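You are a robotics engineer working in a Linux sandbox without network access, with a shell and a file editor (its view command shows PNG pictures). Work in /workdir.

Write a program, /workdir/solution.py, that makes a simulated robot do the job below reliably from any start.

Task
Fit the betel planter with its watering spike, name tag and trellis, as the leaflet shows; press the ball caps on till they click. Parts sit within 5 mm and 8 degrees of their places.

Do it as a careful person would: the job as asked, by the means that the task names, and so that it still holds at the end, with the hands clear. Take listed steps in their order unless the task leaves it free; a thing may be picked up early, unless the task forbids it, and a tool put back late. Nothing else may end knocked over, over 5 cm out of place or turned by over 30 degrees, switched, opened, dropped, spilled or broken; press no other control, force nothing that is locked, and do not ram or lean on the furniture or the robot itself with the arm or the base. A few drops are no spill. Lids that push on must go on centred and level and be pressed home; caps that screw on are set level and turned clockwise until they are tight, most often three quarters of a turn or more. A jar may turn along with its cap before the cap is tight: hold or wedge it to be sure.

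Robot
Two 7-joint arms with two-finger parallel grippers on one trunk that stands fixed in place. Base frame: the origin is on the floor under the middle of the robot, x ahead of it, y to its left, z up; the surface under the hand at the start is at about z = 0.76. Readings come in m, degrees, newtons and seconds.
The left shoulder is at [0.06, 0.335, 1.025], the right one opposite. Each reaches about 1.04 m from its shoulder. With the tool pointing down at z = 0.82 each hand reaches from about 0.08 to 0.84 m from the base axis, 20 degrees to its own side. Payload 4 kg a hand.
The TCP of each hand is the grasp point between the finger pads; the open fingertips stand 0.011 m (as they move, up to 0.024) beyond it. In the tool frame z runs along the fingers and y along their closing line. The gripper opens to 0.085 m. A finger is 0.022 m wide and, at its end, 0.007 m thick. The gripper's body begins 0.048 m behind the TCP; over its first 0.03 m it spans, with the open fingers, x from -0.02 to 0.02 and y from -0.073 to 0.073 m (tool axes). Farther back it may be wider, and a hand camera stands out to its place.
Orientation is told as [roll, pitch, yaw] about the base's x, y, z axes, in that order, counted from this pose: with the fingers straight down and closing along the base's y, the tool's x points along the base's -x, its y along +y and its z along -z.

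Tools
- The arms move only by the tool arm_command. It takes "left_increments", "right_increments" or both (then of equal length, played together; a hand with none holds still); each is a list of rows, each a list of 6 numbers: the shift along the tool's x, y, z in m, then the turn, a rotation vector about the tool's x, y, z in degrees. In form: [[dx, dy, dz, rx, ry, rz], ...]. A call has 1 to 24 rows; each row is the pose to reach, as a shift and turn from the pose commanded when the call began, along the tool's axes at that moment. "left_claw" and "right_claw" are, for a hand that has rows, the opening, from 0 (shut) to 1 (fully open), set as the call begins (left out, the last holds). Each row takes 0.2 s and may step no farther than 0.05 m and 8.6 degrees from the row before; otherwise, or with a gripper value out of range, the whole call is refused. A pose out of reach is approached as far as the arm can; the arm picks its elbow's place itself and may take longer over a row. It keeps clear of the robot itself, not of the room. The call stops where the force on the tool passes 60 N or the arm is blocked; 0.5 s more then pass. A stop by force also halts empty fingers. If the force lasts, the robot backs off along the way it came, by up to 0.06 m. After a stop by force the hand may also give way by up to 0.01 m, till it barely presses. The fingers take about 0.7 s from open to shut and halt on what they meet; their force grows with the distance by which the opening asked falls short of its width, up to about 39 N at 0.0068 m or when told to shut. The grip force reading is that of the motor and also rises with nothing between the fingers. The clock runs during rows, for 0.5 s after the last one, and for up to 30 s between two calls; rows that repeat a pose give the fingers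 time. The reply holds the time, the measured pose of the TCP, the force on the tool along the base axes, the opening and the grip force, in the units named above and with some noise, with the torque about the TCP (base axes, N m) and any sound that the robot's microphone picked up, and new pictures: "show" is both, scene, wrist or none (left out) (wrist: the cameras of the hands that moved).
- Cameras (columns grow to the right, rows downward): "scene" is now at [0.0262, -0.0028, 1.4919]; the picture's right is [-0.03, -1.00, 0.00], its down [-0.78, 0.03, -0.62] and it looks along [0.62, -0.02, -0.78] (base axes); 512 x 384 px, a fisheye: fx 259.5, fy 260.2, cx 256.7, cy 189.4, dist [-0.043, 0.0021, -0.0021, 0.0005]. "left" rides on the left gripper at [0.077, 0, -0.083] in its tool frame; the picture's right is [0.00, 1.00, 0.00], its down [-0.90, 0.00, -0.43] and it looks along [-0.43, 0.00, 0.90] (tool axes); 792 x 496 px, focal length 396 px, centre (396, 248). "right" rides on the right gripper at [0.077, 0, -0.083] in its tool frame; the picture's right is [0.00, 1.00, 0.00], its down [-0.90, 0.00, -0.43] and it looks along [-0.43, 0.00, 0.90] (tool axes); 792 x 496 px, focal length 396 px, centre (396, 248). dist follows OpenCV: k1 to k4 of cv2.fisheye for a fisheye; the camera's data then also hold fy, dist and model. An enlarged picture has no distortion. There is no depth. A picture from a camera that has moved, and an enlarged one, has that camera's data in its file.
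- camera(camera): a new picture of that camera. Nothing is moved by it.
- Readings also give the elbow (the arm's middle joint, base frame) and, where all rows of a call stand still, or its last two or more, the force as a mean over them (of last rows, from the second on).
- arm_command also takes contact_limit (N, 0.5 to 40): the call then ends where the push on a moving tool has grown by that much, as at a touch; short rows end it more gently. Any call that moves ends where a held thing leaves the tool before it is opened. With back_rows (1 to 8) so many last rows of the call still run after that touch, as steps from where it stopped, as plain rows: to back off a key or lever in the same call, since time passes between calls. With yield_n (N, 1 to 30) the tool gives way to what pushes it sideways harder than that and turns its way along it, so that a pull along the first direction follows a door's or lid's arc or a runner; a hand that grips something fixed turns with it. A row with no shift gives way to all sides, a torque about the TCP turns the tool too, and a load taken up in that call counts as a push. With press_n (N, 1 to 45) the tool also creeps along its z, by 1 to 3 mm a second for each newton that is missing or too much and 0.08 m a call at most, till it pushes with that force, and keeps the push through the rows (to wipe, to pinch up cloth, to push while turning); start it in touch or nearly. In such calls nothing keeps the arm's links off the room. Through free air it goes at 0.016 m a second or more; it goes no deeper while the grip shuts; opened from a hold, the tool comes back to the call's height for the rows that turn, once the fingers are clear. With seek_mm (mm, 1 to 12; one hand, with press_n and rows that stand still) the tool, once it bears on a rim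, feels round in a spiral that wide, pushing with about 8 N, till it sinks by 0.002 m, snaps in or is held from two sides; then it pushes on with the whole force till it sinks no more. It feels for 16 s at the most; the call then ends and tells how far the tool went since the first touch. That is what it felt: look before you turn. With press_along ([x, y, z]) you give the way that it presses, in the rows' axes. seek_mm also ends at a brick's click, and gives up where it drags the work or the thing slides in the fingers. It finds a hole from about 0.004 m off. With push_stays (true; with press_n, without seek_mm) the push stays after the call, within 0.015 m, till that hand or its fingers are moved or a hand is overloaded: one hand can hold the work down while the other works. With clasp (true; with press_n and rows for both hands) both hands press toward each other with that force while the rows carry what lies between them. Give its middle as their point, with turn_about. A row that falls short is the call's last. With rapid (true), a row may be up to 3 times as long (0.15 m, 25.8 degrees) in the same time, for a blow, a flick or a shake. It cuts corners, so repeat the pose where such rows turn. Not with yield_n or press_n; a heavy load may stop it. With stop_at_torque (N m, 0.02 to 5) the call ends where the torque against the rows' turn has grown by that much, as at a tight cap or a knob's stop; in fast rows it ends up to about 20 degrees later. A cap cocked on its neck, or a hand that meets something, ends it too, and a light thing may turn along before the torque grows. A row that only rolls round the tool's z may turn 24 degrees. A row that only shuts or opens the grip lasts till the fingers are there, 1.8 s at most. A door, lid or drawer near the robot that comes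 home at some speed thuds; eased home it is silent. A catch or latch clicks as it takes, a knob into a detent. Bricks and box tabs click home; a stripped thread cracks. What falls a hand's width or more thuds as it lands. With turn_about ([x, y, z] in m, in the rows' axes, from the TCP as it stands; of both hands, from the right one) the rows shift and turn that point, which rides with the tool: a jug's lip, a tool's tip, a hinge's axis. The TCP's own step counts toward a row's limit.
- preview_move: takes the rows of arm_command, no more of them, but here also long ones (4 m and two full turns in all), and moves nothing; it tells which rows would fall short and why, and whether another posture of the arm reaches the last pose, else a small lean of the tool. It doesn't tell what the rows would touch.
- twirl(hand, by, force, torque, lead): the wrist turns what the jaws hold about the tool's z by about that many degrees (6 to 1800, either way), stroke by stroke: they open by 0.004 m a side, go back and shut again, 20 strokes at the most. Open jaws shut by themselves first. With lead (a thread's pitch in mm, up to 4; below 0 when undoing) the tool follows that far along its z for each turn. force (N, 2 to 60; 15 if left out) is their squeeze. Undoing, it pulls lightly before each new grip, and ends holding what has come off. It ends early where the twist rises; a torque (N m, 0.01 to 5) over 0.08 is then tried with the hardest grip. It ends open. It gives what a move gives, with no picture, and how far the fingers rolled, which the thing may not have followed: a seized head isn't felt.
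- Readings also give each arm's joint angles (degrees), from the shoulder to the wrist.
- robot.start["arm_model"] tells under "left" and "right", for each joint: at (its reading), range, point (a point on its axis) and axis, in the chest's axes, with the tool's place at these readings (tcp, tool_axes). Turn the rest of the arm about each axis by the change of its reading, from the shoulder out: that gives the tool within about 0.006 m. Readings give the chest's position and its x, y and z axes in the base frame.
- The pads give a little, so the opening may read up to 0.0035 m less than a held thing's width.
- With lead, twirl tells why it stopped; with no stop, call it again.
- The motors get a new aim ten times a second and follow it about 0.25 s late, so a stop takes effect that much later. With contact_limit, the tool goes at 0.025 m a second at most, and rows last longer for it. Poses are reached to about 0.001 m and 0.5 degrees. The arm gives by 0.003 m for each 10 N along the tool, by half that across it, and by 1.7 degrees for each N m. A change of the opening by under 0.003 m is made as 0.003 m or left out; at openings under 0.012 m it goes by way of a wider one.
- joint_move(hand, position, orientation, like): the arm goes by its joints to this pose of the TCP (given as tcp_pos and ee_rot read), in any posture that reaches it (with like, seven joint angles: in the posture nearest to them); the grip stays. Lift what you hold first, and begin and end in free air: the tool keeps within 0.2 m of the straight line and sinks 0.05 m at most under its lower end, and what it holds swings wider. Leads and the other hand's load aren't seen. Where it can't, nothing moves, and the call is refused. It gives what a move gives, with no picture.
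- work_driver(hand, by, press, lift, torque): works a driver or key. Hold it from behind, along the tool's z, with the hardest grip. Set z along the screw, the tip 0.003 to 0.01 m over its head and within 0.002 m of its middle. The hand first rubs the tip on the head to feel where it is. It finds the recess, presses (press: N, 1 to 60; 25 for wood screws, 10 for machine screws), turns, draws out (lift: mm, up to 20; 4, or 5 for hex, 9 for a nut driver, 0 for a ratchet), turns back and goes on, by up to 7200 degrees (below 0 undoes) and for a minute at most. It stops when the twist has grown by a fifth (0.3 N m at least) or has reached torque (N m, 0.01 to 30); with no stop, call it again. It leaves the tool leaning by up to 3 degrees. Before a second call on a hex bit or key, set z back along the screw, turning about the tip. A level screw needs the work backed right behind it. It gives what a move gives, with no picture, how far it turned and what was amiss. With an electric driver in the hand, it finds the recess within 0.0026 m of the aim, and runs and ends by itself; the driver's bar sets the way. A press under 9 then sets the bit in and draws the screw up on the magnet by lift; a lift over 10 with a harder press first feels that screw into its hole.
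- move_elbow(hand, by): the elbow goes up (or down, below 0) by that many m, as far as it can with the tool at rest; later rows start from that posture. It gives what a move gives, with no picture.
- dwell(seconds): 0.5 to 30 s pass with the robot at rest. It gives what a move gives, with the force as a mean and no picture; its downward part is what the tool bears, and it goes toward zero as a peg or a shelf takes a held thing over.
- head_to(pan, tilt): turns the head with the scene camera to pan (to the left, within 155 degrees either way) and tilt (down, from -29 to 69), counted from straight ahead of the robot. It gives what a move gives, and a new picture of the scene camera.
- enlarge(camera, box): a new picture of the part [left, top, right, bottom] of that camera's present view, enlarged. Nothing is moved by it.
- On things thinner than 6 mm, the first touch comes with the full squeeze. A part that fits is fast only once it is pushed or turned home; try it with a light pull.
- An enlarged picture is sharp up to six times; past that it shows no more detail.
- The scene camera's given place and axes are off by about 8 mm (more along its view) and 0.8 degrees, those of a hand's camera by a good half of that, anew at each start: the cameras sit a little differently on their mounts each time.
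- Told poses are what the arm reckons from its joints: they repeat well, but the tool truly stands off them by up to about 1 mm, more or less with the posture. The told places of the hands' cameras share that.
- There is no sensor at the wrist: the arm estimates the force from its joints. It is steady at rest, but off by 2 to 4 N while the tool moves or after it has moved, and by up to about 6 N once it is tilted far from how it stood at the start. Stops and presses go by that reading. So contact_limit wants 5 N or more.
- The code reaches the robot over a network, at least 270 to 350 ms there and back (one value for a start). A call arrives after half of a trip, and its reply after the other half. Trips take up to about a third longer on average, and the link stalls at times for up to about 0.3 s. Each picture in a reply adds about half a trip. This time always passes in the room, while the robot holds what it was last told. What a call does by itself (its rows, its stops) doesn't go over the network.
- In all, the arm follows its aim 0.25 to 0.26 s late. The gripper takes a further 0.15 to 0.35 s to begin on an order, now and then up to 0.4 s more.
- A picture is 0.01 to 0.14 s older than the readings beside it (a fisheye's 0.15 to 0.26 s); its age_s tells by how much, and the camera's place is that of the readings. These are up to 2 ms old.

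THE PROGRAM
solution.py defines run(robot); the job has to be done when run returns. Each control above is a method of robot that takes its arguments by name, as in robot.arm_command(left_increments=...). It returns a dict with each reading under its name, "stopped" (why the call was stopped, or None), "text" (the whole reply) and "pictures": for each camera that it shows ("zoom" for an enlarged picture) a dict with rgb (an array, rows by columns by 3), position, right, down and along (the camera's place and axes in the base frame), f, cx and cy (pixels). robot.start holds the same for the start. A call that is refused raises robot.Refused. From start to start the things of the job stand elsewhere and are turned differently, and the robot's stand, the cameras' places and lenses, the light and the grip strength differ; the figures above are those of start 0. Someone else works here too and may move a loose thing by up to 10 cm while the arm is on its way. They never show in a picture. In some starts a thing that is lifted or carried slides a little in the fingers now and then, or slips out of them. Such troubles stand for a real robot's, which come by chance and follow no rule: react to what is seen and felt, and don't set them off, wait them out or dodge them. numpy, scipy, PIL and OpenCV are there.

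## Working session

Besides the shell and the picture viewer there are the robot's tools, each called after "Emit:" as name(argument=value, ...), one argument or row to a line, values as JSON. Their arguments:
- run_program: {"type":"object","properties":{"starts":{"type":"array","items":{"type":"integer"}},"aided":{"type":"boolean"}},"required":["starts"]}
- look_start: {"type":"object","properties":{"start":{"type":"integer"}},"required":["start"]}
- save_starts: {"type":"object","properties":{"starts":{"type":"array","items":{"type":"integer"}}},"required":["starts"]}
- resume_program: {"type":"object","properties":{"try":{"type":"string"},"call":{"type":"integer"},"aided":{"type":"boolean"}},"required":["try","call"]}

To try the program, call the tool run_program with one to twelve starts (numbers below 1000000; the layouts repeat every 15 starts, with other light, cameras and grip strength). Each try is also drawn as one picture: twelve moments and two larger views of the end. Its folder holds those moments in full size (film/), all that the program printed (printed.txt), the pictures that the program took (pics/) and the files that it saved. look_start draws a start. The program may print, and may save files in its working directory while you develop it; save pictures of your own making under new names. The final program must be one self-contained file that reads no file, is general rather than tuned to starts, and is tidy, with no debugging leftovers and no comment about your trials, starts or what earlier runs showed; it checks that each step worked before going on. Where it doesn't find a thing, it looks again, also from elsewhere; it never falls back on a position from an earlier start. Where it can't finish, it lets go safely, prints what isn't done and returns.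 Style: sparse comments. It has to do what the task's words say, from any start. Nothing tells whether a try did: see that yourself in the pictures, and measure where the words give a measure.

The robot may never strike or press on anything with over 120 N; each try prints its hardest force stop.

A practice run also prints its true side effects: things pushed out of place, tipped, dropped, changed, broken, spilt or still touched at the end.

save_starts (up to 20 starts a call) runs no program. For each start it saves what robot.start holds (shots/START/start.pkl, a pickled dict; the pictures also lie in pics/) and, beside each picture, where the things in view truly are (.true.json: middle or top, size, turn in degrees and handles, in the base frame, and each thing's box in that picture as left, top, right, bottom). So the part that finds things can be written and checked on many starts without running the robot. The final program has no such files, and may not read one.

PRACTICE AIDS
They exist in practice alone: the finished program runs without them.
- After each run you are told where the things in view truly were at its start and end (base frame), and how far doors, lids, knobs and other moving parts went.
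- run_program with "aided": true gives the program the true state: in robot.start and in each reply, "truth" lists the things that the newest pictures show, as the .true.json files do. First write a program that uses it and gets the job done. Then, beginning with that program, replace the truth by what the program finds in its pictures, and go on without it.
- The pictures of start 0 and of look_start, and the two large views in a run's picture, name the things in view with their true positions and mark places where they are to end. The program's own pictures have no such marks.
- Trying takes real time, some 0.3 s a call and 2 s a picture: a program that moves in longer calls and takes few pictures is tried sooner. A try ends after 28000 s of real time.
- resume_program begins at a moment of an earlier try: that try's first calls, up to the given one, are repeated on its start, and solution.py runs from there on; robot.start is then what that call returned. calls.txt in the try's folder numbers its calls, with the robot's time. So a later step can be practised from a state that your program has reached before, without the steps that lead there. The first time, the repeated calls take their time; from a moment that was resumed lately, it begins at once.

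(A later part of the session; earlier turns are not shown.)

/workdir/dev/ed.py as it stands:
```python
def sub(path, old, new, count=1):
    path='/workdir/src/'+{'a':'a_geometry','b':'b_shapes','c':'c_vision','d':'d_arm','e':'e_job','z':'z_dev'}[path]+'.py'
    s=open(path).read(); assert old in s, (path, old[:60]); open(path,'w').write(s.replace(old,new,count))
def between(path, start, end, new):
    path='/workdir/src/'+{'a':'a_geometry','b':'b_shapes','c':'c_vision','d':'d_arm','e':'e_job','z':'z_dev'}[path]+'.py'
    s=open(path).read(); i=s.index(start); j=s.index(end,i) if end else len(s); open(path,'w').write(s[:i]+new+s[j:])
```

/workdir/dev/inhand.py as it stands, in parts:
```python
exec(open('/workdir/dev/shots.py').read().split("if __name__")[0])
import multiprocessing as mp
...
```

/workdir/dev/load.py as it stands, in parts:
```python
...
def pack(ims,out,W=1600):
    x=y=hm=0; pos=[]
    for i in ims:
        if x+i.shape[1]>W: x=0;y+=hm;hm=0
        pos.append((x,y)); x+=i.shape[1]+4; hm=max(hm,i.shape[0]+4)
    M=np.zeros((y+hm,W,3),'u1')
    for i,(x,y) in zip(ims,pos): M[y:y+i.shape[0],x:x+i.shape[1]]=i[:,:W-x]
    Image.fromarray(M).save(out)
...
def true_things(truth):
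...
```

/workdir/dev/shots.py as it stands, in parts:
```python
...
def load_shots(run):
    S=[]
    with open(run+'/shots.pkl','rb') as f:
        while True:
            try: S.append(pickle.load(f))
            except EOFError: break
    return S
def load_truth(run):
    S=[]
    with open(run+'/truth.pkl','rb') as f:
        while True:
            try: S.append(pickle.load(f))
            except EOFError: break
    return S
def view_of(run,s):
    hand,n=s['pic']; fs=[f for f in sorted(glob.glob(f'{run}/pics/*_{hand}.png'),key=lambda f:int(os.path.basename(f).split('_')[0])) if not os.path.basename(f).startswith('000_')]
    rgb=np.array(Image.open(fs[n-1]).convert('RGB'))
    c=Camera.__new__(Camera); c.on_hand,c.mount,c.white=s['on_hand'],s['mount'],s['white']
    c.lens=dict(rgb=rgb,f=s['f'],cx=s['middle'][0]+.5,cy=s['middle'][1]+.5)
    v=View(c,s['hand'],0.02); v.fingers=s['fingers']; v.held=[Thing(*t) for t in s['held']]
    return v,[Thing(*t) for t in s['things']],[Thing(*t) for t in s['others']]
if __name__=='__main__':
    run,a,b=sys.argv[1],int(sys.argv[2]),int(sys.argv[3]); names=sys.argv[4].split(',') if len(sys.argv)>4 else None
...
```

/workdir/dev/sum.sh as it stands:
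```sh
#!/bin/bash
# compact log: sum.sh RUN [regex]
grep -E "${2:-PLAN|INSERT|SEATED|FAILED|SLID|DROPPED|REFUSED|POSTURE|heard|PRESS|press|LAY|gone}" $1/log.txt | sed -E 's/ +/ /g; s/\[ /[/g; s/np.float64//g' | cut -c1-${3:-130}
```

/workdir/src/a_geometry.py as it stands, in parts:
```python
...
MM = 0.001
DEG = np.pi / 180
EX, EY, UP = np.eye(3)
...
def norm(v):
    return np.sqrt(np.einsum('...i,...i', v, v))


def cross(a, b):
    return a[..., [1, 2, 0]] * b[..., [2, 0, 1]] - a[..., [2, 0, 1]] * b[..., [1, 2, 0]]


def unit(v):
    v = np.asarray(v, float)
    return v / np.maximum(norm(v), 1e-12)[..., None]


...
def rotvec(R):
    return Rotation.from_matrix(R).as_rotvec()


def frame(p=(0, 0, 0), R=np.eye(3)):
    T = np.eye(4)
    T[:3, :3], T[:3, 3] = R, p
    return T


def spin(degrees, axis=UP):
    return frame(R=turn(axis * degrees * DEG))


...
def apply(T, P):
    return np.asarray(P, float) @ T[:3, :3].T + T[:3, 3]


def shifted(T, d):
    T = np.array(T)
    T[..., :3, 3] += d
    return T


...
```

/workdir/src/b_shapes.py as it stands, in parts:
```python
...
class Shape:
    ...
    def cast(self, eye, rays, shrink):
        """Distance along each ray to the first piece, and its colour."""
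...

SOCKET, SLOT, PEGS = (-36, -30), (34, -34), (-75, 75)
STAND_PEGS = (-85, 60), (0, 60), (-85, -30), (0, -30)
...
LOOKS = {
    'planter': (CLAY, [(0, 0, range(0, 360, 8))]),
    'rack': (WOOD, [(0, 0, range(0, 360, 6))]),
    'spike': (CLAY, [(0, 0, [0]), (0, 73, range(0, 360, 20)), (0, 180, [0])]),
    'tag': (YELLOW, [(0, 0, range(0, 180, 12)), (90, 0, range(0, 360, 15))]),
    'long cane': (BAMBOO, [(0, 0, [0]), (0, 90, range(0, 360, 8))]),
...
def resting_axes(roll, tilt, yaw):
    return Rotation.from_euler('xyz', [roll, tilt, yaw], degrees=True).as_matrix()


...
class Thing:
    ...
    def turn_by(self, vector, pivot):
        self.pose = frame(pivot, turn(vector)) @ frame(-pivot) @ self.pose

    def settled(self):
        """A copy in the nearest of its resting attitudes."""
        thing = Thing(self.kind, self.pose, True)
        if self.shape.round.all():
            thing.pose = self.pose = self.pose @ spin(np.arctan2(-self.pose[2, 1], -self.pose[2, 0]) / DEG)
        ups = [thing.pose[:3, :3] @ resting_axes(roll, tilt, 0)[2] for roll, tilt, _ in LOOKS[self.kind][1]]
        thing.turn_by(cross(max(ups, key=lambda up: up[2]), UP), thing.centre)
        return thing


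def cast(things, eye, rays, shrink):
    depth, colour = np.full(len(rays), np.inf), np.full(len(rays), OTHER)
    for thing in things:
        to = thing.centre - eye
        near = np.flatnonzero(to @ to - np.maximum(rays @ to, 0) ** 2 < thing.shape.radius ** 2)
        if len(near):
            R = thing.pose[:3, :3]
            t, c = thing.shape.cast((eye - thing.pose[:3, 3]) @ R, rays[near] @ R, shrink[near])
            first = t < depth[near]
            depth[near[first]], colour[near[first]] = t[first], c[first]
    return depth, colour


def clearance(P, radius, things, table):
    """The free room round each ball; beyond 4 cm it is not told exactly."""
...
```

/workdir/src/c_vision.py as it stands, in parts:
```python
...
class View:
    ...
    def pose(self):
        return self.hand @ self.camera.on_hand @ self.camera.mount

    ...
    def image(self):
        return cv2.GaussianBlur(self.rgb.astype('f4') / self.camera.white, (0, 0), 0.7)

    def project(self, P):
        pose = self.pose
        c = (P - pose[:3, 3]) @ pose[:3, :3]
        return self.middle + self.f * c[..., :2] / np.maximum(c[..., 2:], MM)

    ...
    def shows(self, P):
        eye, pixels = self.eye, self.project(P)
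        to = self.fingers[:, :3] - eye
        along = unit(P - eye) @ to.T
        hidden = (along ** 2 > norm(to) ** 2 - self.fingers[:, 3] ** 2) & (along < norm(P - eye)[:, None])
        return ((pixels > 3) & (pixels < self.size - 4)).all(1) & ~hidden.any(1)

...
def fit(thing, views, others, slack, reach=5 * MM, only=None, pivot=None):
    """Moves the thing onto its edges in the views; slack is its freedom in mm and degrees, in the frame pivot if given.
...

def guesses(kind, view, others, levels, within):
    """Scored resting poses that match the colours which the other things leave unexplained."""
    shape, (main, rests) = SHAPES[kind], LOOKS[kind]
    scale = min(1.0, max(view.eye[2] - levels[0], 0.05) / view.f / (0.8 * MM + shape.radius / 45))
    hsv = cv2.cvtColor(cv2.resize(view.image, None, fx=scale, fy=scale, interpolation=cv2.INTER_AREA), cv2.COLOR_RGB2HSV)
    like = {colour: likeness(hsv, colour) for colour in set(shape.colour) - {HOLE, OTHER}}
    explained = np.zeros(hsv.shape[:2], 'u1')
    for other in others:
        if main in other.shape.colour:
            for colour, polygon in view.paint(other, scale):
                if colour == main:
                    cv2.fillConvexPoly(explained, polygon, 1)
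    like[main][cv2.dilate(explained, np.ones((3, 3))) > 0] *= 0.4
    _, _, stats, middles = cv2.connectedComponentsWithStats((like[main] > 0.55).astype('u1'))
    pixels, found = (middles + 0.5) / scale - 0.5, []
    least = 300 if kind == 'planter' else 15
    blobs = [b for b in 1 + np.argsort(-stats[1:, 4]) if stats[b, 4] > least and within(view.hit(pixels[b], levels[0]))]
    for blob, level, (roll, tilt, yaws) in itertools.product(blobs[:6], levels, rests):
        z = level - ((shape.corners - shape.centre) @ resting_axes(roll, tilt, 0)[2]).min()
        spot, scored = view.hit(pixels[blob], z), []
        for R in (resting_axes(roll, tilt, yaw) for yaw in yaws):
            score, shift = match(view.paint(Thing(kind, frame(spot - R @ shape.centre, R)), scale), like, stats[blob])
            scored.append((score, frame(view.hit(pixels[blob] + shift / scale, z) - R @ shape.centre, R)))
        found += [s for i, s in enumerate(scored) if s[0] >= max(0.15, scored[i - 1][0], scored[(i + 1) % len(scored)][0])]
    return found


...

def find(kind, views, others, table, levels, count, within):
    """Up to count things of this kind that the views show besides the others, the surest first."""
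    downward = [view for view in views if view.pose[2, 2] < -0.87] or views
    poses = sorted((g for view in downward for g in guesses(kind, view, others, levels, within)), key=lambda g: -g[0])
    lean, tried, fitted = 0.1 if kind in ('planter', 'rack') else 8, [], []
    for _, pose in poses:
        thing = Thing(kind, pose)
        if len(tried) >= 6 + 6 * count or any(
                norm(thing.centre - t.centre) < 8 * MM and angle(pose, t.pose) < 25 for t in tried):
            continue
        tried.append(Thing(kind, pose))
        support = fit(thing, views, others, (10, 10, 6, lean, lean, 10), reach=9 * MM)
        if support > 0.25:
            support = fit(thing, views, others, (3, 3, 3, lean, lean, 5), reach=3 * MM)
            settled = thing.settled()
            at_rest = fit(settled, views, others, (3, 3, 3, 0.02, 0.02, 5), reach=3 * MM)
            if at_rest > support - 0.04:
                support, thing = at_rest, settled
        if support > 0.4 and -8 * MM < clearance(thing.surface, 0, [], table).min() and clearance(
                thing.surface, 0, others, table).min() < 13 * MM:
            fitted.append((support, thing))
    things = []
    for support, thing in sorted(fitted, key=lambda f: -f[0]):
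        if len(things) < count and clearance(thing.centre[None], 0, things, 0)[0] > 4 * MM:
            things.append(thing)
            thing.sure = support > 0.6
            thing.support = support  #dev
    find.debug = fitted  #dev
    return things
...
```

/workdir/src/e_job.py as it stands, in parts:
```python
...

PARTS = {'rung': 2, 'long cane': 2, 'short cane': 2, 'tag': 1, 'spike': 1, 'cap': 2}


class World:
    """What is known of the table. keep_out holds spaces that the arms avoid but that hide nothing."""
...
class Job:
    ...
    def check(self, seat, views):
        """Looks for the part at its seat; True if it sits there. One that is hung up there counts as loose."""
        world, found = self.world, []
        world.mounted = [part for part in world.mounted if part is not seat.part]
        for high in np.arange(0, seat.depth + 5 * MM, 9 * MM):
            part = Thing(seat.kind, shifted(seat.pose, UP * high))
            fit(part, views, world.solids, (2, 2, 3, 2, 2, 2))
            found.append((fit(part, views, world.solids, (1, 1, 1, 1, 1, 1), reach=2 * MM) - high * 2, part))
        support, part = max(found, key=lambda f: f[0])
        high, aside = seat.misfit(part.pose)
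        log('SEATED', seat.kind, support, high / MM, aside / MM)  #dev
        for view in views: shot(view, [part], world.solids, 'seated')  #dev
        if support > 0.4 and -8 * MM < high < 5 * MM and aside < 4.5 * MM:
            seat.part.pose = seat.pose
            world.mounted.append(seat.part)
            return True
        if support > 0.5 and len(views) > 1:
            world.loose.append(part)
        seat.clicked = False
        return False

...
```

```bash
cd /workdir && for s in 1 2 7 10 11 12 13; do echo == $s; dev/sum.sh runs/022_start$s "FAILED|SLID|DROPPED|REFUSED|LAY|gone|SECURE|find (tag|cap)|INSERT" 110 | grep -vE "\[0\.? 0\.?\] high (-?[01]\.|2\.)"; python dev/slips.py runs/022_start$s | tail -n +2 | cut -c1-150; done
```

```text
== 1
[32 83s] find tag 0.75 [624.8 -325.9 805.5] t0 True
[32 83s] find cap 0.83 [703.1 298.5 774.8] t141 True 0.74 [633.1 498.8 779. ] t96 True
[53 147s] INSERT spike [0 0] high 13.85 [0.28 -0.21]
[76 190s] SLID 1.25 [-3.98 -0.37 -2.58] [-0.11 3.17 -0.76]
[78 194s] INSERT tag [0. 0.] high 40.43 [0.07 -0.63]
[81 197s] INSERT tag [0. -0.6] high 40.63 [-0.43 0.07]
[84 201s] INSERT tag [0. 0.6] high 40.53 [0.97 0.47]
[87 205s] INSERT tag [0. -1.2] high 40.43 [-1.13 -0.53]
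[90 208s] INSERT tag [0. 1.2] high 40.63 [0.27 0.57]
[93 212s] INSERT tag [0. 1.8] high 40.63 [1.87 1.67]
[96 216s] INSERT tag [0. -1.8] high 40.43 [-1.53 -1.53]
[99 220s] INSERT tag [-4. 0.] high 40.33 [-3.23 2.97]
[102 225s] INSERT tag [4. 0.] high 10.63 [2.27 -2.53]
[105 228s] SECURE [0.63 0.5 0.78]
[116 248s] LAY DOWN [0.54 -0.03 0.79] [-0.5 0.86 -0.1 ]
[131 280s] find cap 0.81 [542.4 -45.7 770.6] t80 True
[327 605s] REFUSED it found no way there; nothing moved
[330 610s] REFUSED it found no way there; nothing moved
== 2
[29 70s] find tag 0.74 [750.4 -224.9 807. ] t0 True
[29 70s] find cap 0.80 [845.2 310.8 772. ] t96 True 0.80 [624.6 587.6 778.6] t96 True
[48 135s] INSERT spike [0 0] high 14.05 [0.34 -0.69]
[72 176s] INSERT tag [0. 0.] high 38.56 [0.54 0.57]
[75 181s] INSERT tag [0. -0.6] high -1.24 [-0.66 -1.03]
== 7
[33 84s] find tag 0.74 [617.7 -315.1 806.3] t0 True
[33 84s] find cap 0.85 [552. 359.2 779.5] t96 True 0.83 [438.8 441.6 770.6] t80 True
[75 180s] INSERT tag [0. 0.] high 39.86 [-0.34 0.36]
[78 186s] INSERT tag [0. -0.6] high -0.94 [1.06 -0.94]
== 10
[32 81s] find tag 0.76 [652.9 -414.6 807.1] t0 True
[32 81s] find cap 0.81 [483.2 444.8 780.2] t96 True 0.79 [566.7 214.7 780. ] t96 True
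[72 178s] INSERT tag [0. 0.] high 25.64 [0.14 -0.09]
== 11
[32 81s] find tag 0.79 [652.2 -205. 805.6] t0 True
[32 81s] find cap 0.84 [601.1 392.4 779.7] t96 True 0.81 [491.7 380.2 779.3] t96 True
[54 144s] INSERT spike [0 0] high 13.55 [-0.03 -0.01]
[245 451s] INSERT cap [0 0] high 3.01 [-0.57 0.18]
[274 503s] REFUSED it found no way there; nothing moved
[275 503s] REFUSED it found no way there; nothing moved
140 left rung joint  moved [-0.  -0.   3.1] down before [-0.17  0.    0.99] after [-0.17 -0.    0.98] tilt 0 1
237 left ball cap joint  moved [-0.8 -0.4 -2.2] down before [ 0.28 -0.    0.96] after [-0.19  0.02  0.98] tilt 96 70
== 12
[30 78s] find tag 0.75 [618.7 -276.3 806.7] t0 True
[30 78s] find cap 0.81 [576.9 350.9 779.4] t96 True 0.78 [657.5 301. 779.6] t96 True
[69 182s] SLID 1.51 [4.81 -1.96 -1.52] [-0.71 -3.34 1.32]
[71 186s] INSERT tag [0. 0.] high 38.76 [-0.03 0.75]
[74 190s] INSERT tag [0. -0.6] high 38.16 [0.77 -1.15]
[77 194s] INSERT tag [0. 0.6] high 37.56 [-0.53 0.85]
[80 199s] INSERT tag [0. -1.2] high 37.26 [0.17 -1.45]
[83 203s] INSERT tag [0. 1.2] high 27.26 [-0.33 1.35]
== 13
[31 79s] find tag 0.67 [671.9 -228.8 807.1] t0 True
[31 79s] find cap 0.84 [578.8 331.1 780.2] t96 True 0.84 [492.2 524.7 775.5] t141 True
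[77 177s] REFUSED it found no way there; nothing moved
```

```bash
cd /workdir && cat > dev/colours.py <<'E'
# colour statistics of true parts in 'take' pictures
exec(open('/workdir/dev/shots.py').read().split("if __name__")[0])
def truth_at(T,call):
    got={}
    for n,tr in T:
        if n==call: return tr
for run in sorted(glob.glob('runs/02[02]_start*')):
    T=load_truth(run); out={}
    for s in load_shots(run):
        if s['name']!='take': continue
        kind=s['things'][0][0]
        if kind not in sys.argv[1].split(','): continue
        v,things,others=view_of(run,s)
        tt=[t for t in true_things(truth_at(T,s['call']) or []) if t.kind==kind]
        if not tt: continue
        t=min(tt,key=lambda t:norm(t.centre-things[0].centre))
        if norm(t.centre-things[0].centre)>0.003: continue
        t=things[0]
        if kind=='tag': faces={'top':[(x,0,78) for x in range(-18,19,3)],'side':[(x,y,z) for x in (-21,21,-19,19) for y in(-2,2) for z in (55,58,73)]}
        if kind=='rung': faces={'top':[(x,y,8) for x in range(-60,61,10) for y in (-6,0,6)]}
        for name,P in faces.items():
            P=apply(t.pose,np.array(P)*MM)
            if name=='side':
                n=t.pose[:3,1]*np.sign((P-t.centre)@t.pose[:3,1])[:,None]; P=P[(n*unit(v.eye-P)).sum(1)>0.15]
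            if not len(P): continue
            P=P[v.shows(P)]
            if not len(P): continue
            u=v.project(P).round().astype(int)
            raw=np.median(v.rgb[u[:,1],u[:,0]],0); hsv=np.median(cv2.cvtColor(v.image[u[:,1],u[:,0]][None],cv2.COLOR_RGB2HSV)[0],0)
            out.setdefault((kind,name),[]).append(f"{raw.astype(int).tolist()} h{hsv[0]:.0f} s{hsv[1]:.2f}".replace(', ',','))
    print(run[5:],v.camera.white)
    for k,o in out.items(): print('    ',k,' | '.join(o[:3]))
E
python dev/colours.py tag,rung
```

```text
020_start0 [1.01 1.   0.96]
     ('tag', 'top') [224,197,73] h49 s0.66 | [214,186,58] h50 s0.71 | [255,223,73] h50 s0.70
     ('tag', 'side') [213,200,128] h48 s0.38
     ('rung', 'top') [179,152,93] h41 s0.45 | [191,162,102] h41 s0.42 | [171,144,88] h41 s0.46
020_start1 [1.08 1.   0.92]
     ('tag', 'top') [207,167,51] h49 s0.71 | [189,151,43] h49 s0.72 | [187,151,43] h49 s0.73
     ('tag', 'side') [196,162,78] h48 s0.54 | [149,116,57] h42 s0.57
     ('rung', 'top') [143,110,59] h40 s0.52 | [160,124,71] h41 s0.47 | [148,112,61] h40 s0.51
020_start12 [1.04 1.   0.9 ]
     ('tag', 'top') [241,206,71] h50 s0.66 | [224,191,53] h50 s0.72 | [222,187,54] h50 s0.71
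     ('tag', 'side') [214,194,131] h49 s0.28
020_start4 [1.03 1.   0.95]
     ('tag', 'top') [197,168,53] h49 s0.71 | [219,189,80] h48 s0.61 | [216,185,72] h49 s0.64
     ('tag', 'side') [183,164,117] h45 s0.32 | [203,174,94] h47 s0.55
     ('rung', 'top') [180,147,83] h41 s0.50 | [166,137,82] h41 s0.46 | [164,134,77] h41 s0.49
020_start6 [1.01 1.   0.97]
     ('tag', 'top') [186,164,53] h49 s0.70 | [192,170,57] h49 s0.69 | [182,160,50] h49 s0.71
     ('rung', 'top') [161,131,78] h40 s0.49 | [164,138,84] h40 s0.46 | [166,138,80] h40 s0.49
020_start7 [1.04 1.   0.94]
     ('tag', 'top') [202,170,56] h49 s0.69 | [210,176,52] h49 s0.72 | [202,171,51] h50 s0.72
     ('tag', 'side') [200,180,125] h47 s0.30
     ('rung', 'top') [150,123,71] h41 s0.47 | [154,124,68] h41 s0.51 | [173,141,79] h41 s0.49
020_start8 [1.06 1.   0.93]
     ('tag', 'top') [208,172,53] h49 s0.70 | [211,174,49] h50 s0.73 | [196,161,46] h50 s0.73
     ('tag', 'side') [192,168,127] h44 s0.25
     ('rung', 'top') [200,158,87] h41 s0.50 | [192,153,85] h41 s0.49 | [180,141,76] h41 s0.51
020_start9 [0.88 1.   1.05]
     ('tag', 'top') [185,182,63] h49 s0.71 | [193,189,64] h49 s0.72 | [168,165,56] h49 s0.72
     ('tag', 'side') [189,186,98] h46 s0.58
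     ('rung', 'top') [143,136,86] h41 s0.49 | [136,131,88] h40 s0.45 | [143,136,90] h41 s0.47
022_start1 [1.08 1.   0.92]
     ('tag', 'top') [189,151,45] h49 s0.71 | [181,145,42] h49 s0.73 | [189,152,44] h49 s0.72
     ('tag', 'side') [185,151,72] h47 s0.55 | [135,104,52] h42 s0.55
     ('rung', 'top') [143,110,57] h41 s0.53 | [138,106,58] h40 s0.50 | [141,107,57] h40 s0.52
022_start10 [1.06 1.   0.95]
     ('tag', 'top') [202,167,50] h49 s0.72 | [203,168,59] h49 s0.67 | [199,165,56] h49 s0.68
     ('tag', 'side') [189,163,97] h47 s0.43 | [146,126,77] h47 s0.43
     ('rung', 'top') [175,141,84] h41 s0.46 | [160,127,71] h41 s0.50 | [172,137,79] h41 s0.49
022_start11 [1.02 1.   0.99]
     ('tag', 'top') [213,183,57] h49 s0.73 | [200,170,56] h49 s0.71 | [192,164,53] h49 s0.72
     ('tag', 'side') [204,175,91] h46 s0.54 | [154,139,100] h44 s0.37
     ('rung', 'top') [150,124,74] h41 s0.49 | [183,155,100] h41 s0.44 | [168,139,87] h41 s0.47
022_start12 [1.04 1.   0.9 ]
     ('tag', 'top') [242,209,73] h50 s0.65 | [231,197,55] h51 s0.72 | [233,199,59] h50 s0.71
     ('tag', 'side') [220,199,138] h49 s0.27
     ('rung', 'top') [177,143,76] h42 s0.49 | [186,153,87] h41 s0.45 | [179,146,82] h41 s0.47
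022_start13 [1.02 1.   0.94]
     ('rung', 'top') [210,173,98] h41 s0.49 | [224,186,112] h41 s0.45 | [196,162,93] h41 s0.49
022_start14 [1.04 1.   0.93]
     ('rung', 'top') [224,182,110] h40 s0.45 | [230,185,104] h40 s0.49 | [225,179,102] h40 s0.49
022_start2 [1.09 1.   0.91]
     ('tag', 'top') [255,211,68] h53 s0.67 | [249,205,68] h52 s0.66
     ('rung', 'top') [214,164,88] h41 s0.51 | [201,156,87] h40 s0.49 | [185,141,76] h41 s0.51
022_start7 [1.04 1.   0.94]
     ('tag', 'top') [216,182,61] h49 s0.69 | [193,162,48] h49 s0.73 | [205,172,52] h49 s0.72
     ('tag', 'side') [185,166,114] h47 s0.33
     ('rung', 'top') [167,136,80] h41 s0.47 | [158,127,70] h41 s0.51 | [159,128,73] h41 s0.50
```

```bash
cd /workdir && python - <<'E'
exec(open('/workdir/dev/shots.py').read().split("if __name__")[0])
run='runs/022_start14'; ims=[]
for s in load_shots(run):
    if s['name']=='take' and s['call'] in (209,211):
        v,things,others=view_of(run,s)
        t=Thing('tag',frame((0.703,-0.232,0.768))@spin(-97))
        u=v.project(apply(t.pose,np.array([[10,0,78]])*MM))[0].round().astype(int)
        row=v.rgb[u[1],u[0]-14:u[0]+12]; hsv=cv2.cvtColor(v.image[u[1]:u[1]+1,u[0]-14:u[0]+12],cv2.COLOR_RGB2HSV)[0]
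        print(' '.join(f"{a[0]},{a[1]},{a[2]}/{b[0]:.0f},{b[1]:.2f}" for a,b in zip(row,hsv)))
        print('clipped share',(v.rgb.max(2)>=254).mean())
    if s['name']=='look' and s['call'] in (21,23,25,28,31,207):
        v,things,others=view_of(run,s); ims.append(cv2.resize(v.rgb,None,fx=.66,fy=.66))
pack(ims,'/tmp/s.png')
E
```

```text
255,228,172/43,0.26 252,214,138/43,0.38 252,210,121/43,0.44 254,213,123/44,0.45 250,211,125/44,0.44 237,200,119/44,0.45 224,188,106/44,0.46 243,206,120/44,0.46 251,211,119/45,0.48 250,209,108/46,0.52 248,213,94/50,0.56 255,234,96/56,0.57 255,251,104/61,0.56 255,252,104/63,0.56 255,252,105/63,0.55 255,253,110/64,0.53 253,250,120/64,0.47 251,247,151/66,0.33 255,255,200/74,0.17 255,255,229/107,0.05 255,255,242/185,0.05 255,255,244/200,0.06 255,254,244/203,0.07 253,255,244/202,0.07 253,255,245/202,0.07 254,255,244/202,0.07
clipped share 0.1789136322906484
227,208,180/39,0.11 227,207,180/38,0.11 226,208,179/39,0.12 227,208,179/39,0.12 226,208,178/39,0.12 227,208,179/38,0.12 230,209,180/36,0.13 236,213,181/37,0.16 243,216,172/41,0.23 246,218,149/47,0.33 253,230,122/53,0.45 254,238,100/57,0.55 255,243,92/59,0.59 255,244,92/60,0.60 255,244,92/60,0.59 255,243,95/59,0.58 255,237,101/57,0.55 249,223,107/53,0.51 255,226,130/49,0.44 255,221,141/46,0.39 248,213,143/43,0.36 230,195,138/39,0.33 217,183,139/36,0.29 215,183,145/33,0.25 214,183,149/32,0.23 212,183,150/31,0.22
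clipped share 0.1483534946236559
245,232,208/43,0.06 247,229,198/43,0.11 239,218,175/44,0.18 228,203,154/43,0.24 202,175,126/42,0.29 204,176,127/41,0.30 226,196,141/42,0.32 235,202,136/43,0.36 233,199,118/45,0.45 226,191,87/48,0.55 246,211,86/50,0.60 255,223,87/51,0.62 253,222,84/52,0.63 251,221,83/52,0.63 250,220,83/52,0.63 250,221,84/52,0.62 252,222,91/52,0.59 244,214,103/51,0.51 231,205,129/49,0.36 244,227,186/47,0.18 243,229,207/43,0.07 241,228,211/39,0.03 240,228,211/43,0.02 241,230,211/47,0.02 242,229,210/43,0.03 242,230,211/43,0.03
clipped share 0.025244888400130335
```

View /tmp/s.png

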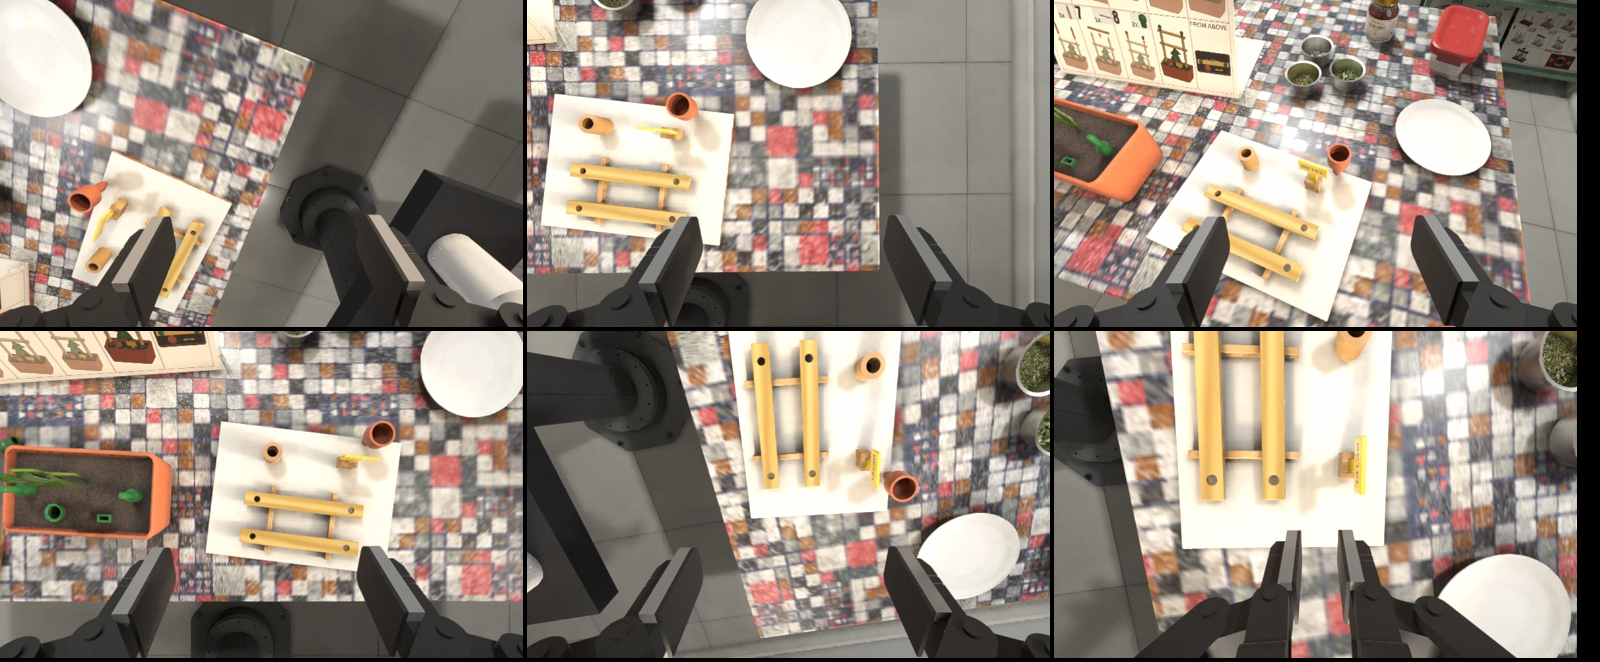

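```bash
cd /workdir && cat dev/ed.py; git status 2>/dev/null | head -3; cp -r src /tmp/src_022; cat > dev/takes.py <<'E'
# re-fit the parts in the 'take' pictures and compare with the truth: takes.py kinds runs...
exec(open('/workdir/dev/shots.py').read().split("if __name__")[0])
def cases(kinds,runs):
    for run in runs:
        T=dict(load_truth(run)); S=[s for s in load_shots(run) if s['name']=='take']; groups=[]
        for s in S:
            if groups and s['call']-groups[-1][-1]['call']<=2: groups[-1].append(s)
            else: groups.append([s])
        for g in groups:
            kind=g[0]['things'][0][0]
            if kind not in kinds: continue
            got=[view_of(run,s) for s in g]; part=got[-1][1][0]
            tt=[t for t in true_things(T.get(g[-1]['call']) or []) if t.kind==kind]
            if not tt: continue
            t=min(tt,key=lambda t:norm(t.centre-part.centre))
            if norm(t.centre-part.centre)>0.012: continue
            yield run[5:]+':%d'%g[-1]['call'],[x[0] for x in got],part,got[-1][2],t
def err(p,t): return f"{norm(p.centre-t.centre)/MM:4.1f}mm {np.arccos(np.clip(p.pose[:3,2]@t.pose[:3,2],-1,1))/DEG:3.0f}d"
E
cat > /tmp/t1.py <<'E'
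exec(open('/workdir/dev/takes.py').read())
for name,views,part,others,t in cases(['cap'],sorted(glob.glob('runs/02[02]_start*'))):
    out=[]
    for tilt in (80,96,141):
        p=Thing('cap',part.pose); cur=np.arccos(p.pose[2,2])/DEG
        if abs(cur-tilt)>30: continue
        p.turn_by(unit(cross(UP,p.pose[:3,2]))*(tilt-cur)*DEG,p.centre)
        fit(p,views,others,(3,3,3,.02,.02,5),reach=4*MM); s=fit(p,views,others,(2,2,2,.02,.02,3),reach=2*MM)
        q=Thing('cap',p.pose); f=fit(q,views,others,(2,2,2,8,8,5),reach=3*MM);f=fit(q,views,others,(2,2,2,8,8,5),reach=2*MM)
        out.append(f"{tilt}: {s:.2f} {err(p,t)} free {f:.2f} t{np.arccos(q.pose[2,2])/DEG:.0f}")
    print(name,'true',t.tilt,'was',err(part,t),'|',' | '.join(out))
E
python /tmp/t1.py
```

```text
def sub(path, old, new, count=1):
    path='/workdir/src/'+{'a':'a_geometry','b':'b_shapes','c':'c_vision','d':'d_arm','e':'e_job','z':'z_dev'}[path]+'.py'
    s=open(path).read(); assert old in s, (path, old[:60]); open(path,'w').write(s.replace(old,new,count))
def between(path, start, end, new):
    path='/workdir/src/'+{'a':'a_geometry','b':'b_shapes','c':'c_vision','d':'d_arm','e':'e_job','z':'z_dev'}[path]+'.py'
    s=open(path).read(); i=s.index(start); j=s.index(end,i) if end else len(s); open(path,'w').write(s[:i]+new+s[j:])
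020_start0:248 true 96 was  1.4mm  57d | 80: 0.77  1.5mm  60d free 0.80 t85 | 96: 0.78  1.4mm  56d free 0.79 t95
020_start0:334 true 96 was  1.4mm  57d | 80: 0.77  1.9mm  58d free 0.89 t96 | 96: 0.89  1.4mm  57d free 0.89 t96
020_start1:257 true 141 was  0.6mm  41d | 141: 0.84  0.6mm  41d free 0.85 t143
020_start1:285 true 79 was  0.6mm  94d | 80: 0.83  0.6mm  94d free 0.85 t78 | 96: 0.64  0.6mm 100d free 0.85 t78
020_start4:283 true 96 was  1.6mm  58d | 80: 0.82  1.8mm  61d free 0.87 t90 | 96: 0.88  1.7mm  58d free 0.87 t92
020_start4:410 true 96 was  1.4mm  63d | 80: 0.64  2.1mm  64d free 0.81 t96 | 96: 0.81  1.4mm  63d free 0.81 t96
020_start4:446 true 96 was  1.4mm  62d | 80: 0.69  2.0mm  65d free 0.86 t95 | 96: 0.87  1.4mm  62d free 0.86 t95
020_start6:237 true 96 was  0.6mm  52d | 80: 0.81  0.7mm  55d free 0.91 t94 | 96: 0.90  0.6mm  52d free 0.91 t94
020_start6:300 true 78 was  1.4mm 113d | 80: 0.79  1.6mm 113d free 0.82 t76 | 96: 0.62  1.4mm 116d free 0.83 t76
020_start7:260 true 96 was  1.5mm  57d | 80: 0.77  2.8mm  60d free 0.87 t95 | 96: 0.88  1.5mm  57d free 0.87 t95
020_start7:293 true 80 was  0.7mm  42d | 80: 0.89  0.7mm  42d free 0.89 t79 | 96: 0.67  1.4mm  44d free 0.89 t79
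020_start8:291 true 96 was  0.6mm  57d | 80: 0.80  1.1mm  59d free 0.87 t89 | 96: 0.89  0.6mm  57d free 0.88 t90
020_start8:324 true 96 was  0.3mm  56d | 80: 0.77  1.8mm  59d free 0.90 t95 | 96: 0.90  0.3mm  56d free 0.89 t95
020_start9:261 true 97 was  1.2mm  55d | 80: 0.79  1.9mm  58d free 0.87 t93 | 96: 0.88  1.3mm  55d free 0.87 t95
020_start9:280 true 96 was  1.6mm  92d | 80: 0.56  1.2mm  92d free 0.57 t88 | 96: 0.56  1.4mm  92d free 0.57 t89
020_start9:299 true 96 was  0.6mm  92d | 80: 0.72  2.1mm  91d free 0.81 t93 | 96: 0.80  0.7mm  92d free 0.81 t93
020_start9:318 true 96 was  0.4mm  92d | 80: 0.78  0.5mm  93d free 0.87 t91 | 96: 0.86  0.4mm  92d free 0.87 t92
020_start9:354 true 96 was  0.4mm 101d | 80: 0.73  0.4mm 103d free 0.87 t95 | 96: 0.86  0.4mm 101d free 0.86 t95
022_start1:113 true 96 was  1.2mm   1d | 80: 0.74  1.5mm  17d free 0.73 t80 | 96: 0.76  1.2mm   1d free 0.76 t95
022_start1:284 true 78 was  2.4mm 116d | 80: 0.60  2.8mm 116d free 0.64 t75 | 96: 0.46  2.7mm 126d free 0.64 t75
022_start1:322 true 141 was  1.0mm  41d | 141: 0.77  1.1mm  41d free 0.76 t143
022_start10:232 true 96 was  1.1mm  58d | 80: 0.80  1.1mm  60d free 0.85 t91 | 96: 0.86  1.1mm  58d free 0.86 t92
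022_start10:268 true 96 was  0.2mm  57d | 80: 0.76  0.9mm  60d free 0.86 t94 | 96: 0.86  0.3mm  57d free 0.86 t94
022_start11:233 true 96 was  2.4mm  56d | 80: 0.77  3.2mm  58d free 0.89 t95 | 96: 0.89  2.4mm  56d free 0.89 t95
022_start11:269 true 96 was  1.9mm  57d | 80: 0.63  2.4mm  58d free 0.86 t97 | 96: 0.86  1.9mm  57d free 0.86 t97
022_start12:245 true 97 was  1.2mm  52d | 80: 0.77  1.6mm  55d free 0.85 t92 | 96: 0.85  1.1mm  52d free 0.85 t92
022_start12:281 true 96 was  1.5mm  55d | 80: 0.78  2.1mm  56d free 0.87 t93 | 96: 0.87  1.4mm  55d free 0.87 t93
022_start13:227 true 96 was  1.9mm  58d | 80: 0.76  2.8mm  60d free 0.89 t96 | 96: 0.88  1.9mm  58d free 0.89 t96
022_start13:265 true 142 was  0.9mm  49d | 141: 0.79  0.9mm  49d free 0.78 t143
022_start14:427 true 96 was  1.0mm  78d | 80: 0.75  0.9mm  80d free 0.84 t95 | 96: 0.83  1.0mm  78d free 0.83 t95
022_start14:462 true 96 was  2.1mm  59d | 80: 0.75  2.2mm  59d free 0.91 t95 | 96: 0.90  1.7mm  55d free 0.90 t95
022_start14:706 true 24 was  1.3mm  16d | 
022_start2:230 true 96 was  2.1mm  84d | 80: 0.78  3.0mm  86d free 0.87 t94 | 96: 0.87  2.1mm  84d free 0.87 t94
022_start2:268 true 96 was  1.2mm  57d | 80: 0.79  1.8mm  59d free 0.88 t95 | 96: 0.87  1.2mm  57d free 0.88 t95
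022_start7:240 true 96 was  0.9mm  56d | 80: 0.76  1.8mm  58d free 0.87 t95 | 96: 0.88  0.9mm  56d free 0.88 t95
022_start7:277 true 80 was  0.8mm  42d | 80: 0.89  0.8mm  42d free 0.90 t79 | 96: 0.67  1.2mm  45d free 0.90 t79
```

```bash
cd /workdir && python - <<'E'
exec(open('dev/ed.py').read())
between('b','    def settled(self):','\n\ndef cast(things','''    def settled(self):
        """Copies of it in each of the resting attitudes that it is near."""
        pose, copies = self.pose, []
        if self.shape.round.all():
            pose = pose @ spin(np.arctan2(-pose[2, 1], -pose[2, 0]) / DEG)
        for roll, tilt, _ in LOOKS[self.kind][1]:
            up = pose[:3, :3] @ resting_axes(roll, tilt, 0)[2]
            if up[2] > np.cos(25 * DEG):
                copies.append(Thing(self.kind, pose, True))
                copies[-1].turn_by(cross(up, UP), self.centre)
        return copies
''')
sub('c','''def guesses(kind,''','''def refine(thing, views, others):
    """Fits a loose thing, at rest if that suits the views as well as leaning does; returns the support."""
    lean = 0.1 if thing.kind in ('planter', 'rack') else 8
    for reach in (5 * MM, 3 * MM):
        support = fit(thing, views, others, (3, 3, 2, lean, lean, 5), reach)
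    options = [(fit(copy, views, others, (3, 3, 2, 0.02, 0.02, 5), 3 * MM), copy) for copy in thing.settled()]
    support, best = max([*options, (support - 0.05, Thing(thing.kind, thing.pose))], key=lambda option: option[0])
    thing.pose, thing.resting = best.pose, best.resting
    return support


def guesses(kind,''')
between('c',"        if support > 0.25:\n","        if support > 0.4 and -8","""        if support > 0.25:
            support = refine(thing, views, others)
""")
sub('c',"""        if support > 0.4 and -8 * MM < clearance(thing.surface, 0, [], table).min() and clearance(
                thing.surface, 0, others, table).min() < 13 * MM:
""","""        if support > 0.4 and can_lie(thing, others, table):
""")
sub('c','''def find(kind, views''','''def can_lie(thing, others, table):
    """False for a thing that floats, or is sunk in the table or in a part."""
    P, parts = thing.surface, [other for other in others if other.kind in PARTS]
    return (P[:, 2].min() > table - 8 * MM and clearance(P, 0, others, table).min() < 13 * MM
            and clearance(P, 0, parts, 0).min() > -3 * MM)


def find(kind, views''')
sub('e',"PARTS = {'rung': 2, 'long cane': 2, 'short cane': 2, 'tag': 1, 'spike': 1, 'cap': 2}\n\n\n","")
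sub('b',"SOCKET, SLOT, PEGS =","PARTS = {'rung': 2, 'long cane': 2, 'short cane': 2, 'tag': 1, 'spike': 1, 'cap': 2}\nSOCKET, SLOT, PEGS =")
sub('c',"""        return cv2.GaussianBlur(self.rgb.astype('f4') / self.camera.white, (0, 0), 0.7)
""","""        image = self.rgb.astype('f4') / self.camera.white
        # In bright light the warm colours lose their red first.
        burnt = (self.rgb[..., 0] > 249) & (image[..., 2] < 0.75 * image[..., 1])
        image[..., 0] = np.maximum(image[..., 0], 1.15 * image[..., 1] * burnt)
        return cv2.GaussianBlur(image, (0, 0), 0.7)
""")
E
grep -n "^# ---.*the table" -A3 src/e_job.py
cat > /tmp/t2.py <<'E'
exec(open('/workdir/dev/takes.py').read())
rng=np.random.default_rng(0)
tilt=lambda p: np.arccos(p.pose[2,2].clip(-1,1))/DEG
for name,views,part,others,t in cases(sys.argv[1].split(','),sorted(glob.glob('runs/02[02]_start*'))):
    p=Thing(part.kind,shifted(part.pose,rng.normal(0,1.2,3)*MM))
    if part.kind=='cap' and 70<tilt(p)<100: p.turn_by(unit(cross(UP,p.pose[:3,2]))*(176-2*tilt(p))*DEG,p.centre)
    s=refine(p,views[:2],others); lean=0.02 if p.resting else 4
    if len(views)>2: s2=refine(p,views,others)
    else: s2=0
    print(name,part.kind,'true',t.tilt,'was',(part.centre-t.centre)/MM,'%.0f'%tilt(part),'| now %.2f %.2f'%(s,s2),(p.centre-t.centre)/MM,'%.0f'%tilt(p),p.resting,'yaw diff %.1f'%(rotvec(p.pose[:3,:3]@t.pose[:3,:3].T)[2]/DEG) if part.kind in('tag','rung') else '', '<<<<' if abs(tilt(p)-t.tilt)>3.5 else '')
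E
python /tmp/t2.py cap,tag
```

```text
1:# ---------------------------------------------------------------- the table
2-
3-class World:
4-    """What is known of the table. keep_out holds spaces that the arms avoid but that hide nothing."""
020_start0:63 tag true 0 was [ 0.24 -1.16 -1.79] 0 | now 0.65 0.72 [ 0.37 -1.13 -1.63] 0 True yaw diff 179.8 
020_start0:248 cap true 96 was [-0.19 -1.38  0.27] 96 | now 0.75 0.79 [-0.2  -1.38  0.19] 96 True  
020_start0:334 cap true 96 was [ 0.32 -1.36 -0.25] 96 | now 0.88 0.89 [ 0.32 -1.36 -0.25] 96 True  
020_start1:67 tag true 0 was [-0.4  -0.37 -0.91] 0 | now 0.68 0.82 [-0.4  -0.37 -0.93] 0 True yaw diff 0.1 
020_start1:257 cap true 141 was [ 0.28  0.49 -0.14] 141 | now 0.84 0.84 [ 0.29  0.52 -0.08] 141 True  
020_start1:285 cap true 79 was [-0.13  0.12 -0.6 ] 80 | now 0.83 0.83 [-0.19  0.01 -0.69] 80 True  
020_start12:60 tag true 0 was [-0.72 -0.22 -1.54] 0 | now 0.65 0.78 [-0.72 -0.22 -1.59] 0 True yaw diff 179.6 
020_start4:64 tag true 0 was [ 0.97 -0.24 -0.03] 0 | now 0.67 0.76 [ 0.96 -0.12  0.05] 0 True yaw diff 179.5 
020_start4:283 cap true 96 was [-0.54  0.01 -1.5 ] 96 | now 0.86 0.88 [-0.6  -0.   -1.54] 96 True  
020_start4:410 cap true 96 was [ 1.18  0.24 -0.64] 96 | now 0.80 0.81 [ 1.18  0.25 -0.64] 96 True  
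020_start4:446 cap true 96 was [ 1.09  0.34 -0.75] 96 | now 0.84 0.87 [ 1.09  0.34 -0.76] 96 True  
020_start6:65 tag true 0 was [ 0.07 -0.72 -1.2 ] 0 | now 0.68 0.71 [ 0.1  -0.68 -1.58] 0 True yaw diff 0.1 
020_start6:237 cap true 96 was [ 0.54  0.35 -0.02] 96 | now 0.88 0.90 [ 0.53  0.38 -0.03] 96 True  
020_start6:300 cap true 78 was [ 1.26 -0.5   0.41] 80 | now 0.82 0.79 [ 1.35 -0.45  0.65] 80 True  
020_start7:66 tag true 0 was [-0.34  0.72 -0.8 ] 0 | now 0.69 0.79 [-0.34  0.74 -0.82] 0 True yaw diff 179.8 
020_start7:260 cap true 96 was [-1.01 -0.25 -1.03] 96 | now 0.86 0.88 [-1.01 -0.25 -1.05] 96 True  
020_start7:293 cap true 80 was [-0.65  0.22  0.02] 80 | now 0.87 0.89 [-0.62  0.24  0.03] 80 True  
020_start8:62 tag true 0 was [-0.09 -0.25 -1.2 ] 0 | now 0.64 0.76 [-0.09 -0.26 -1.23] 0 True yaw diff 179.7 
020_start8:291 cap true 96 was [-0.36  0.19 -0.42] 96 | now 0.86 0.89 [-0.4   0.25 -0.34] 96 True  
020_start8:324 cap true 96 was [ 0.17  0.12 -0.24] 96 | now 0.89 0.90 [ 0.14  0.14 -0.26] 96 True  
020_start9:61 tag true 0 was [ 1.03 -0.06 -0.51] 0 | now 0.62 0.76 [ 1.04 -0.09 -0.55] 0 True yaw diff -179.4 
020_start9:261 cap true 97 was [ 0.13  0.56 -1.08] 96 | now 0.86 0.88 [ 0.11  0.6  -1.18] 96 True  
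020_start9:280 cap true 96 was [ 0.74 -0.63 -1.23] 96 | now 0.59 0.56 [ 0.56 -0.44 -0.99] 96 True  
020_start9:299 cap true 96 was [ 0.59  0.04 -0.26] 96 | now 0.84 0.81 [ 0.55  0.1  -0.19] 96 True  
020_start9:318 cap true 96 was [0.34 0.21 0.21] 96 | now 0.87 0.87 [0.33 0.22 0.23] 96 True  
020_start9:354 cap true 96 was [-0.25  0.27 -0.05] 96 | now 0.86 0.86 [-0.32  0.24  0.02] 96 True  
022_start1:66 tag true 0 was [ 0.05  0.08 -0.56] 0 | now 0.67 0.77 [ 0.04  0.1  -0.53] 0 True yaw diff 0.3 
022_start1:113 cap true 96 was [ 0.21  0.95 -0.63] 96 | now 0.73 0.75 [ 0.22  0.94 -0.69] 96 True  
022_start1:284 cap true 78 was [ 1.69 -1.6  -0.46] 80 | now 0.63 0.60 [ 2.   -1.78 -0.8 ] 80 True  
022_start1:322 cap true 141 was [0.23 0.92 0.44] 141 | now 0.78 0.77 [0.23 0.92 0.45] 141 True  
022_start10:60 tag true 0 was [ 0.12  0.45 -1.15] 0 | now 0.70 0.79 [ 0.12  0.45 -1.17] 0 True yaw diff 0.6 
022_start10:232 cap true 96 was [-0.61 -0.43 -0.83] 96 | now 0.84 0.87 [-0.64 -0.39 -0.8 ] 96 True  
022_start10:268 cap true 96 was [ 0.08  0.13 -0.18] 96 | now 0.86 0.87 [ 0.09  0.11 -0.25] 96 True  
022_start11:66 tag true 0 was [ 0.78 -0.99 -1.93] 0 | now 0.69 0.79 [ 0.78 -0.97 -1.93] 0 True yaw diff -0.3 
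022_start11:233 cap true 96 was [ 2.13  0.11 -1.04] 96 | now 0.88 0.89 [ 2.13  0.1  -1.03] 96 True  
022_start11:269 cap true 96 was [ 1.02  0.63 -1.51] 96 | now 0.85 0.86 [ 1.09  0.63 -1.34] 96 True  
022_start12:59 tag true 0 was [-0.63 -0.44 -1.33] 0 | now 0.66 0.77 [-0.64 -0.44 -1.38] 0 True yaw diff 180.0 
022_start12:245 cap true 97 was [-1.    0.34 -0.5 ] 96 | now 0.86 0.85 [-1.01  0.35 -0.51] 96 True  
022_start12:281 cap true 96 was [-0.87  0.98 -0.68] 96 | now 0.87 0.87 [-0.86  0.99 -0.69] 96 True  
022_start13:61 tag true 0 was [ 0.06 -1.32 -3.32] 0 | now 0.65 0.72 [ 0.09 -1.41 -3.8 ] 0 True yaw diff 0.5 
022_start13:227 cap true 96 was [ 0.1  -1.9  -0.34] 96 | now 0.88 0.88 [ 0.09 -1.89 -0.36] 96 True  
022_start13:265 cap true 142 was [-0.09 -0.57 -0.66] 141 | now 0.79 0.79 [-0.08 -0.39 -0.82] 141 True  
022_start14:89 tag true 0 was [ 4.87 -1.13 -7.23] 8 | now 0.80 0.00 [ 2.19 -0.62 -1.36] 4 False yaw diff 179.8 <<<<
022_start14:211 tag true 0 was [ 2.9  -0.4  -5.09] 6 | now 0.61 0.64 [-0.1   0.42 -0.73] 0 True yaw diff -179.9 
022_start14:427 cap true 96 was [-0.63  0.55 -0.58] 96 | now 0.81 0.83 [-0.62  0.62 -0.54] 96 True  
022_start14:462 cap true 96 was [-0.66  1.71 -1.07] 80 | now 0.91 0.90 [-0.87  1.44 -0.04] 96 True  
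022_start14:706 cap true 24 was [ 1.14  0.62 -0.34] 8 | now 0.85 0.86 [-0.28 -0.77  0.66] 23 False  
022_start2:60 tag true 0 was [-0.11  2.48 -2.4 ] 0 | now 0.84 0.79 [-0.24  2.35 -4.71] 0 True yaw diff -0.1 
022_start2:230 cap true 96 was [ 0.58  1.13 -1.64] 96 | now 0.85 0.87 [ 0.55  1.16 -1.58] 96 True  
022_start2:268 cap true 96 was [ 0.59 -0.71 -0.77] 96 | now 0.85 0.87 [ 0.59 -0.73 -0.81] 96 True  
022_start7:63 tag true 0 was [-0.36  0.93 -0.94] 0 | now 0.71 0.79 [-0.36  0.92 -0.99] 0 True yaw diff 179.9 
022_start7:240 cap true 96 was [-0.8  -0.09 -0.37] 96 | now 0.86 0.88 [-0.8  -0.09 -0.38] 96 True  
022_start7:277 cap true 80 was [-0.78  0.22 -0.03] 80 | now 0.87 0.89 [-0.78  0.22 -0.04] 80 True  
```

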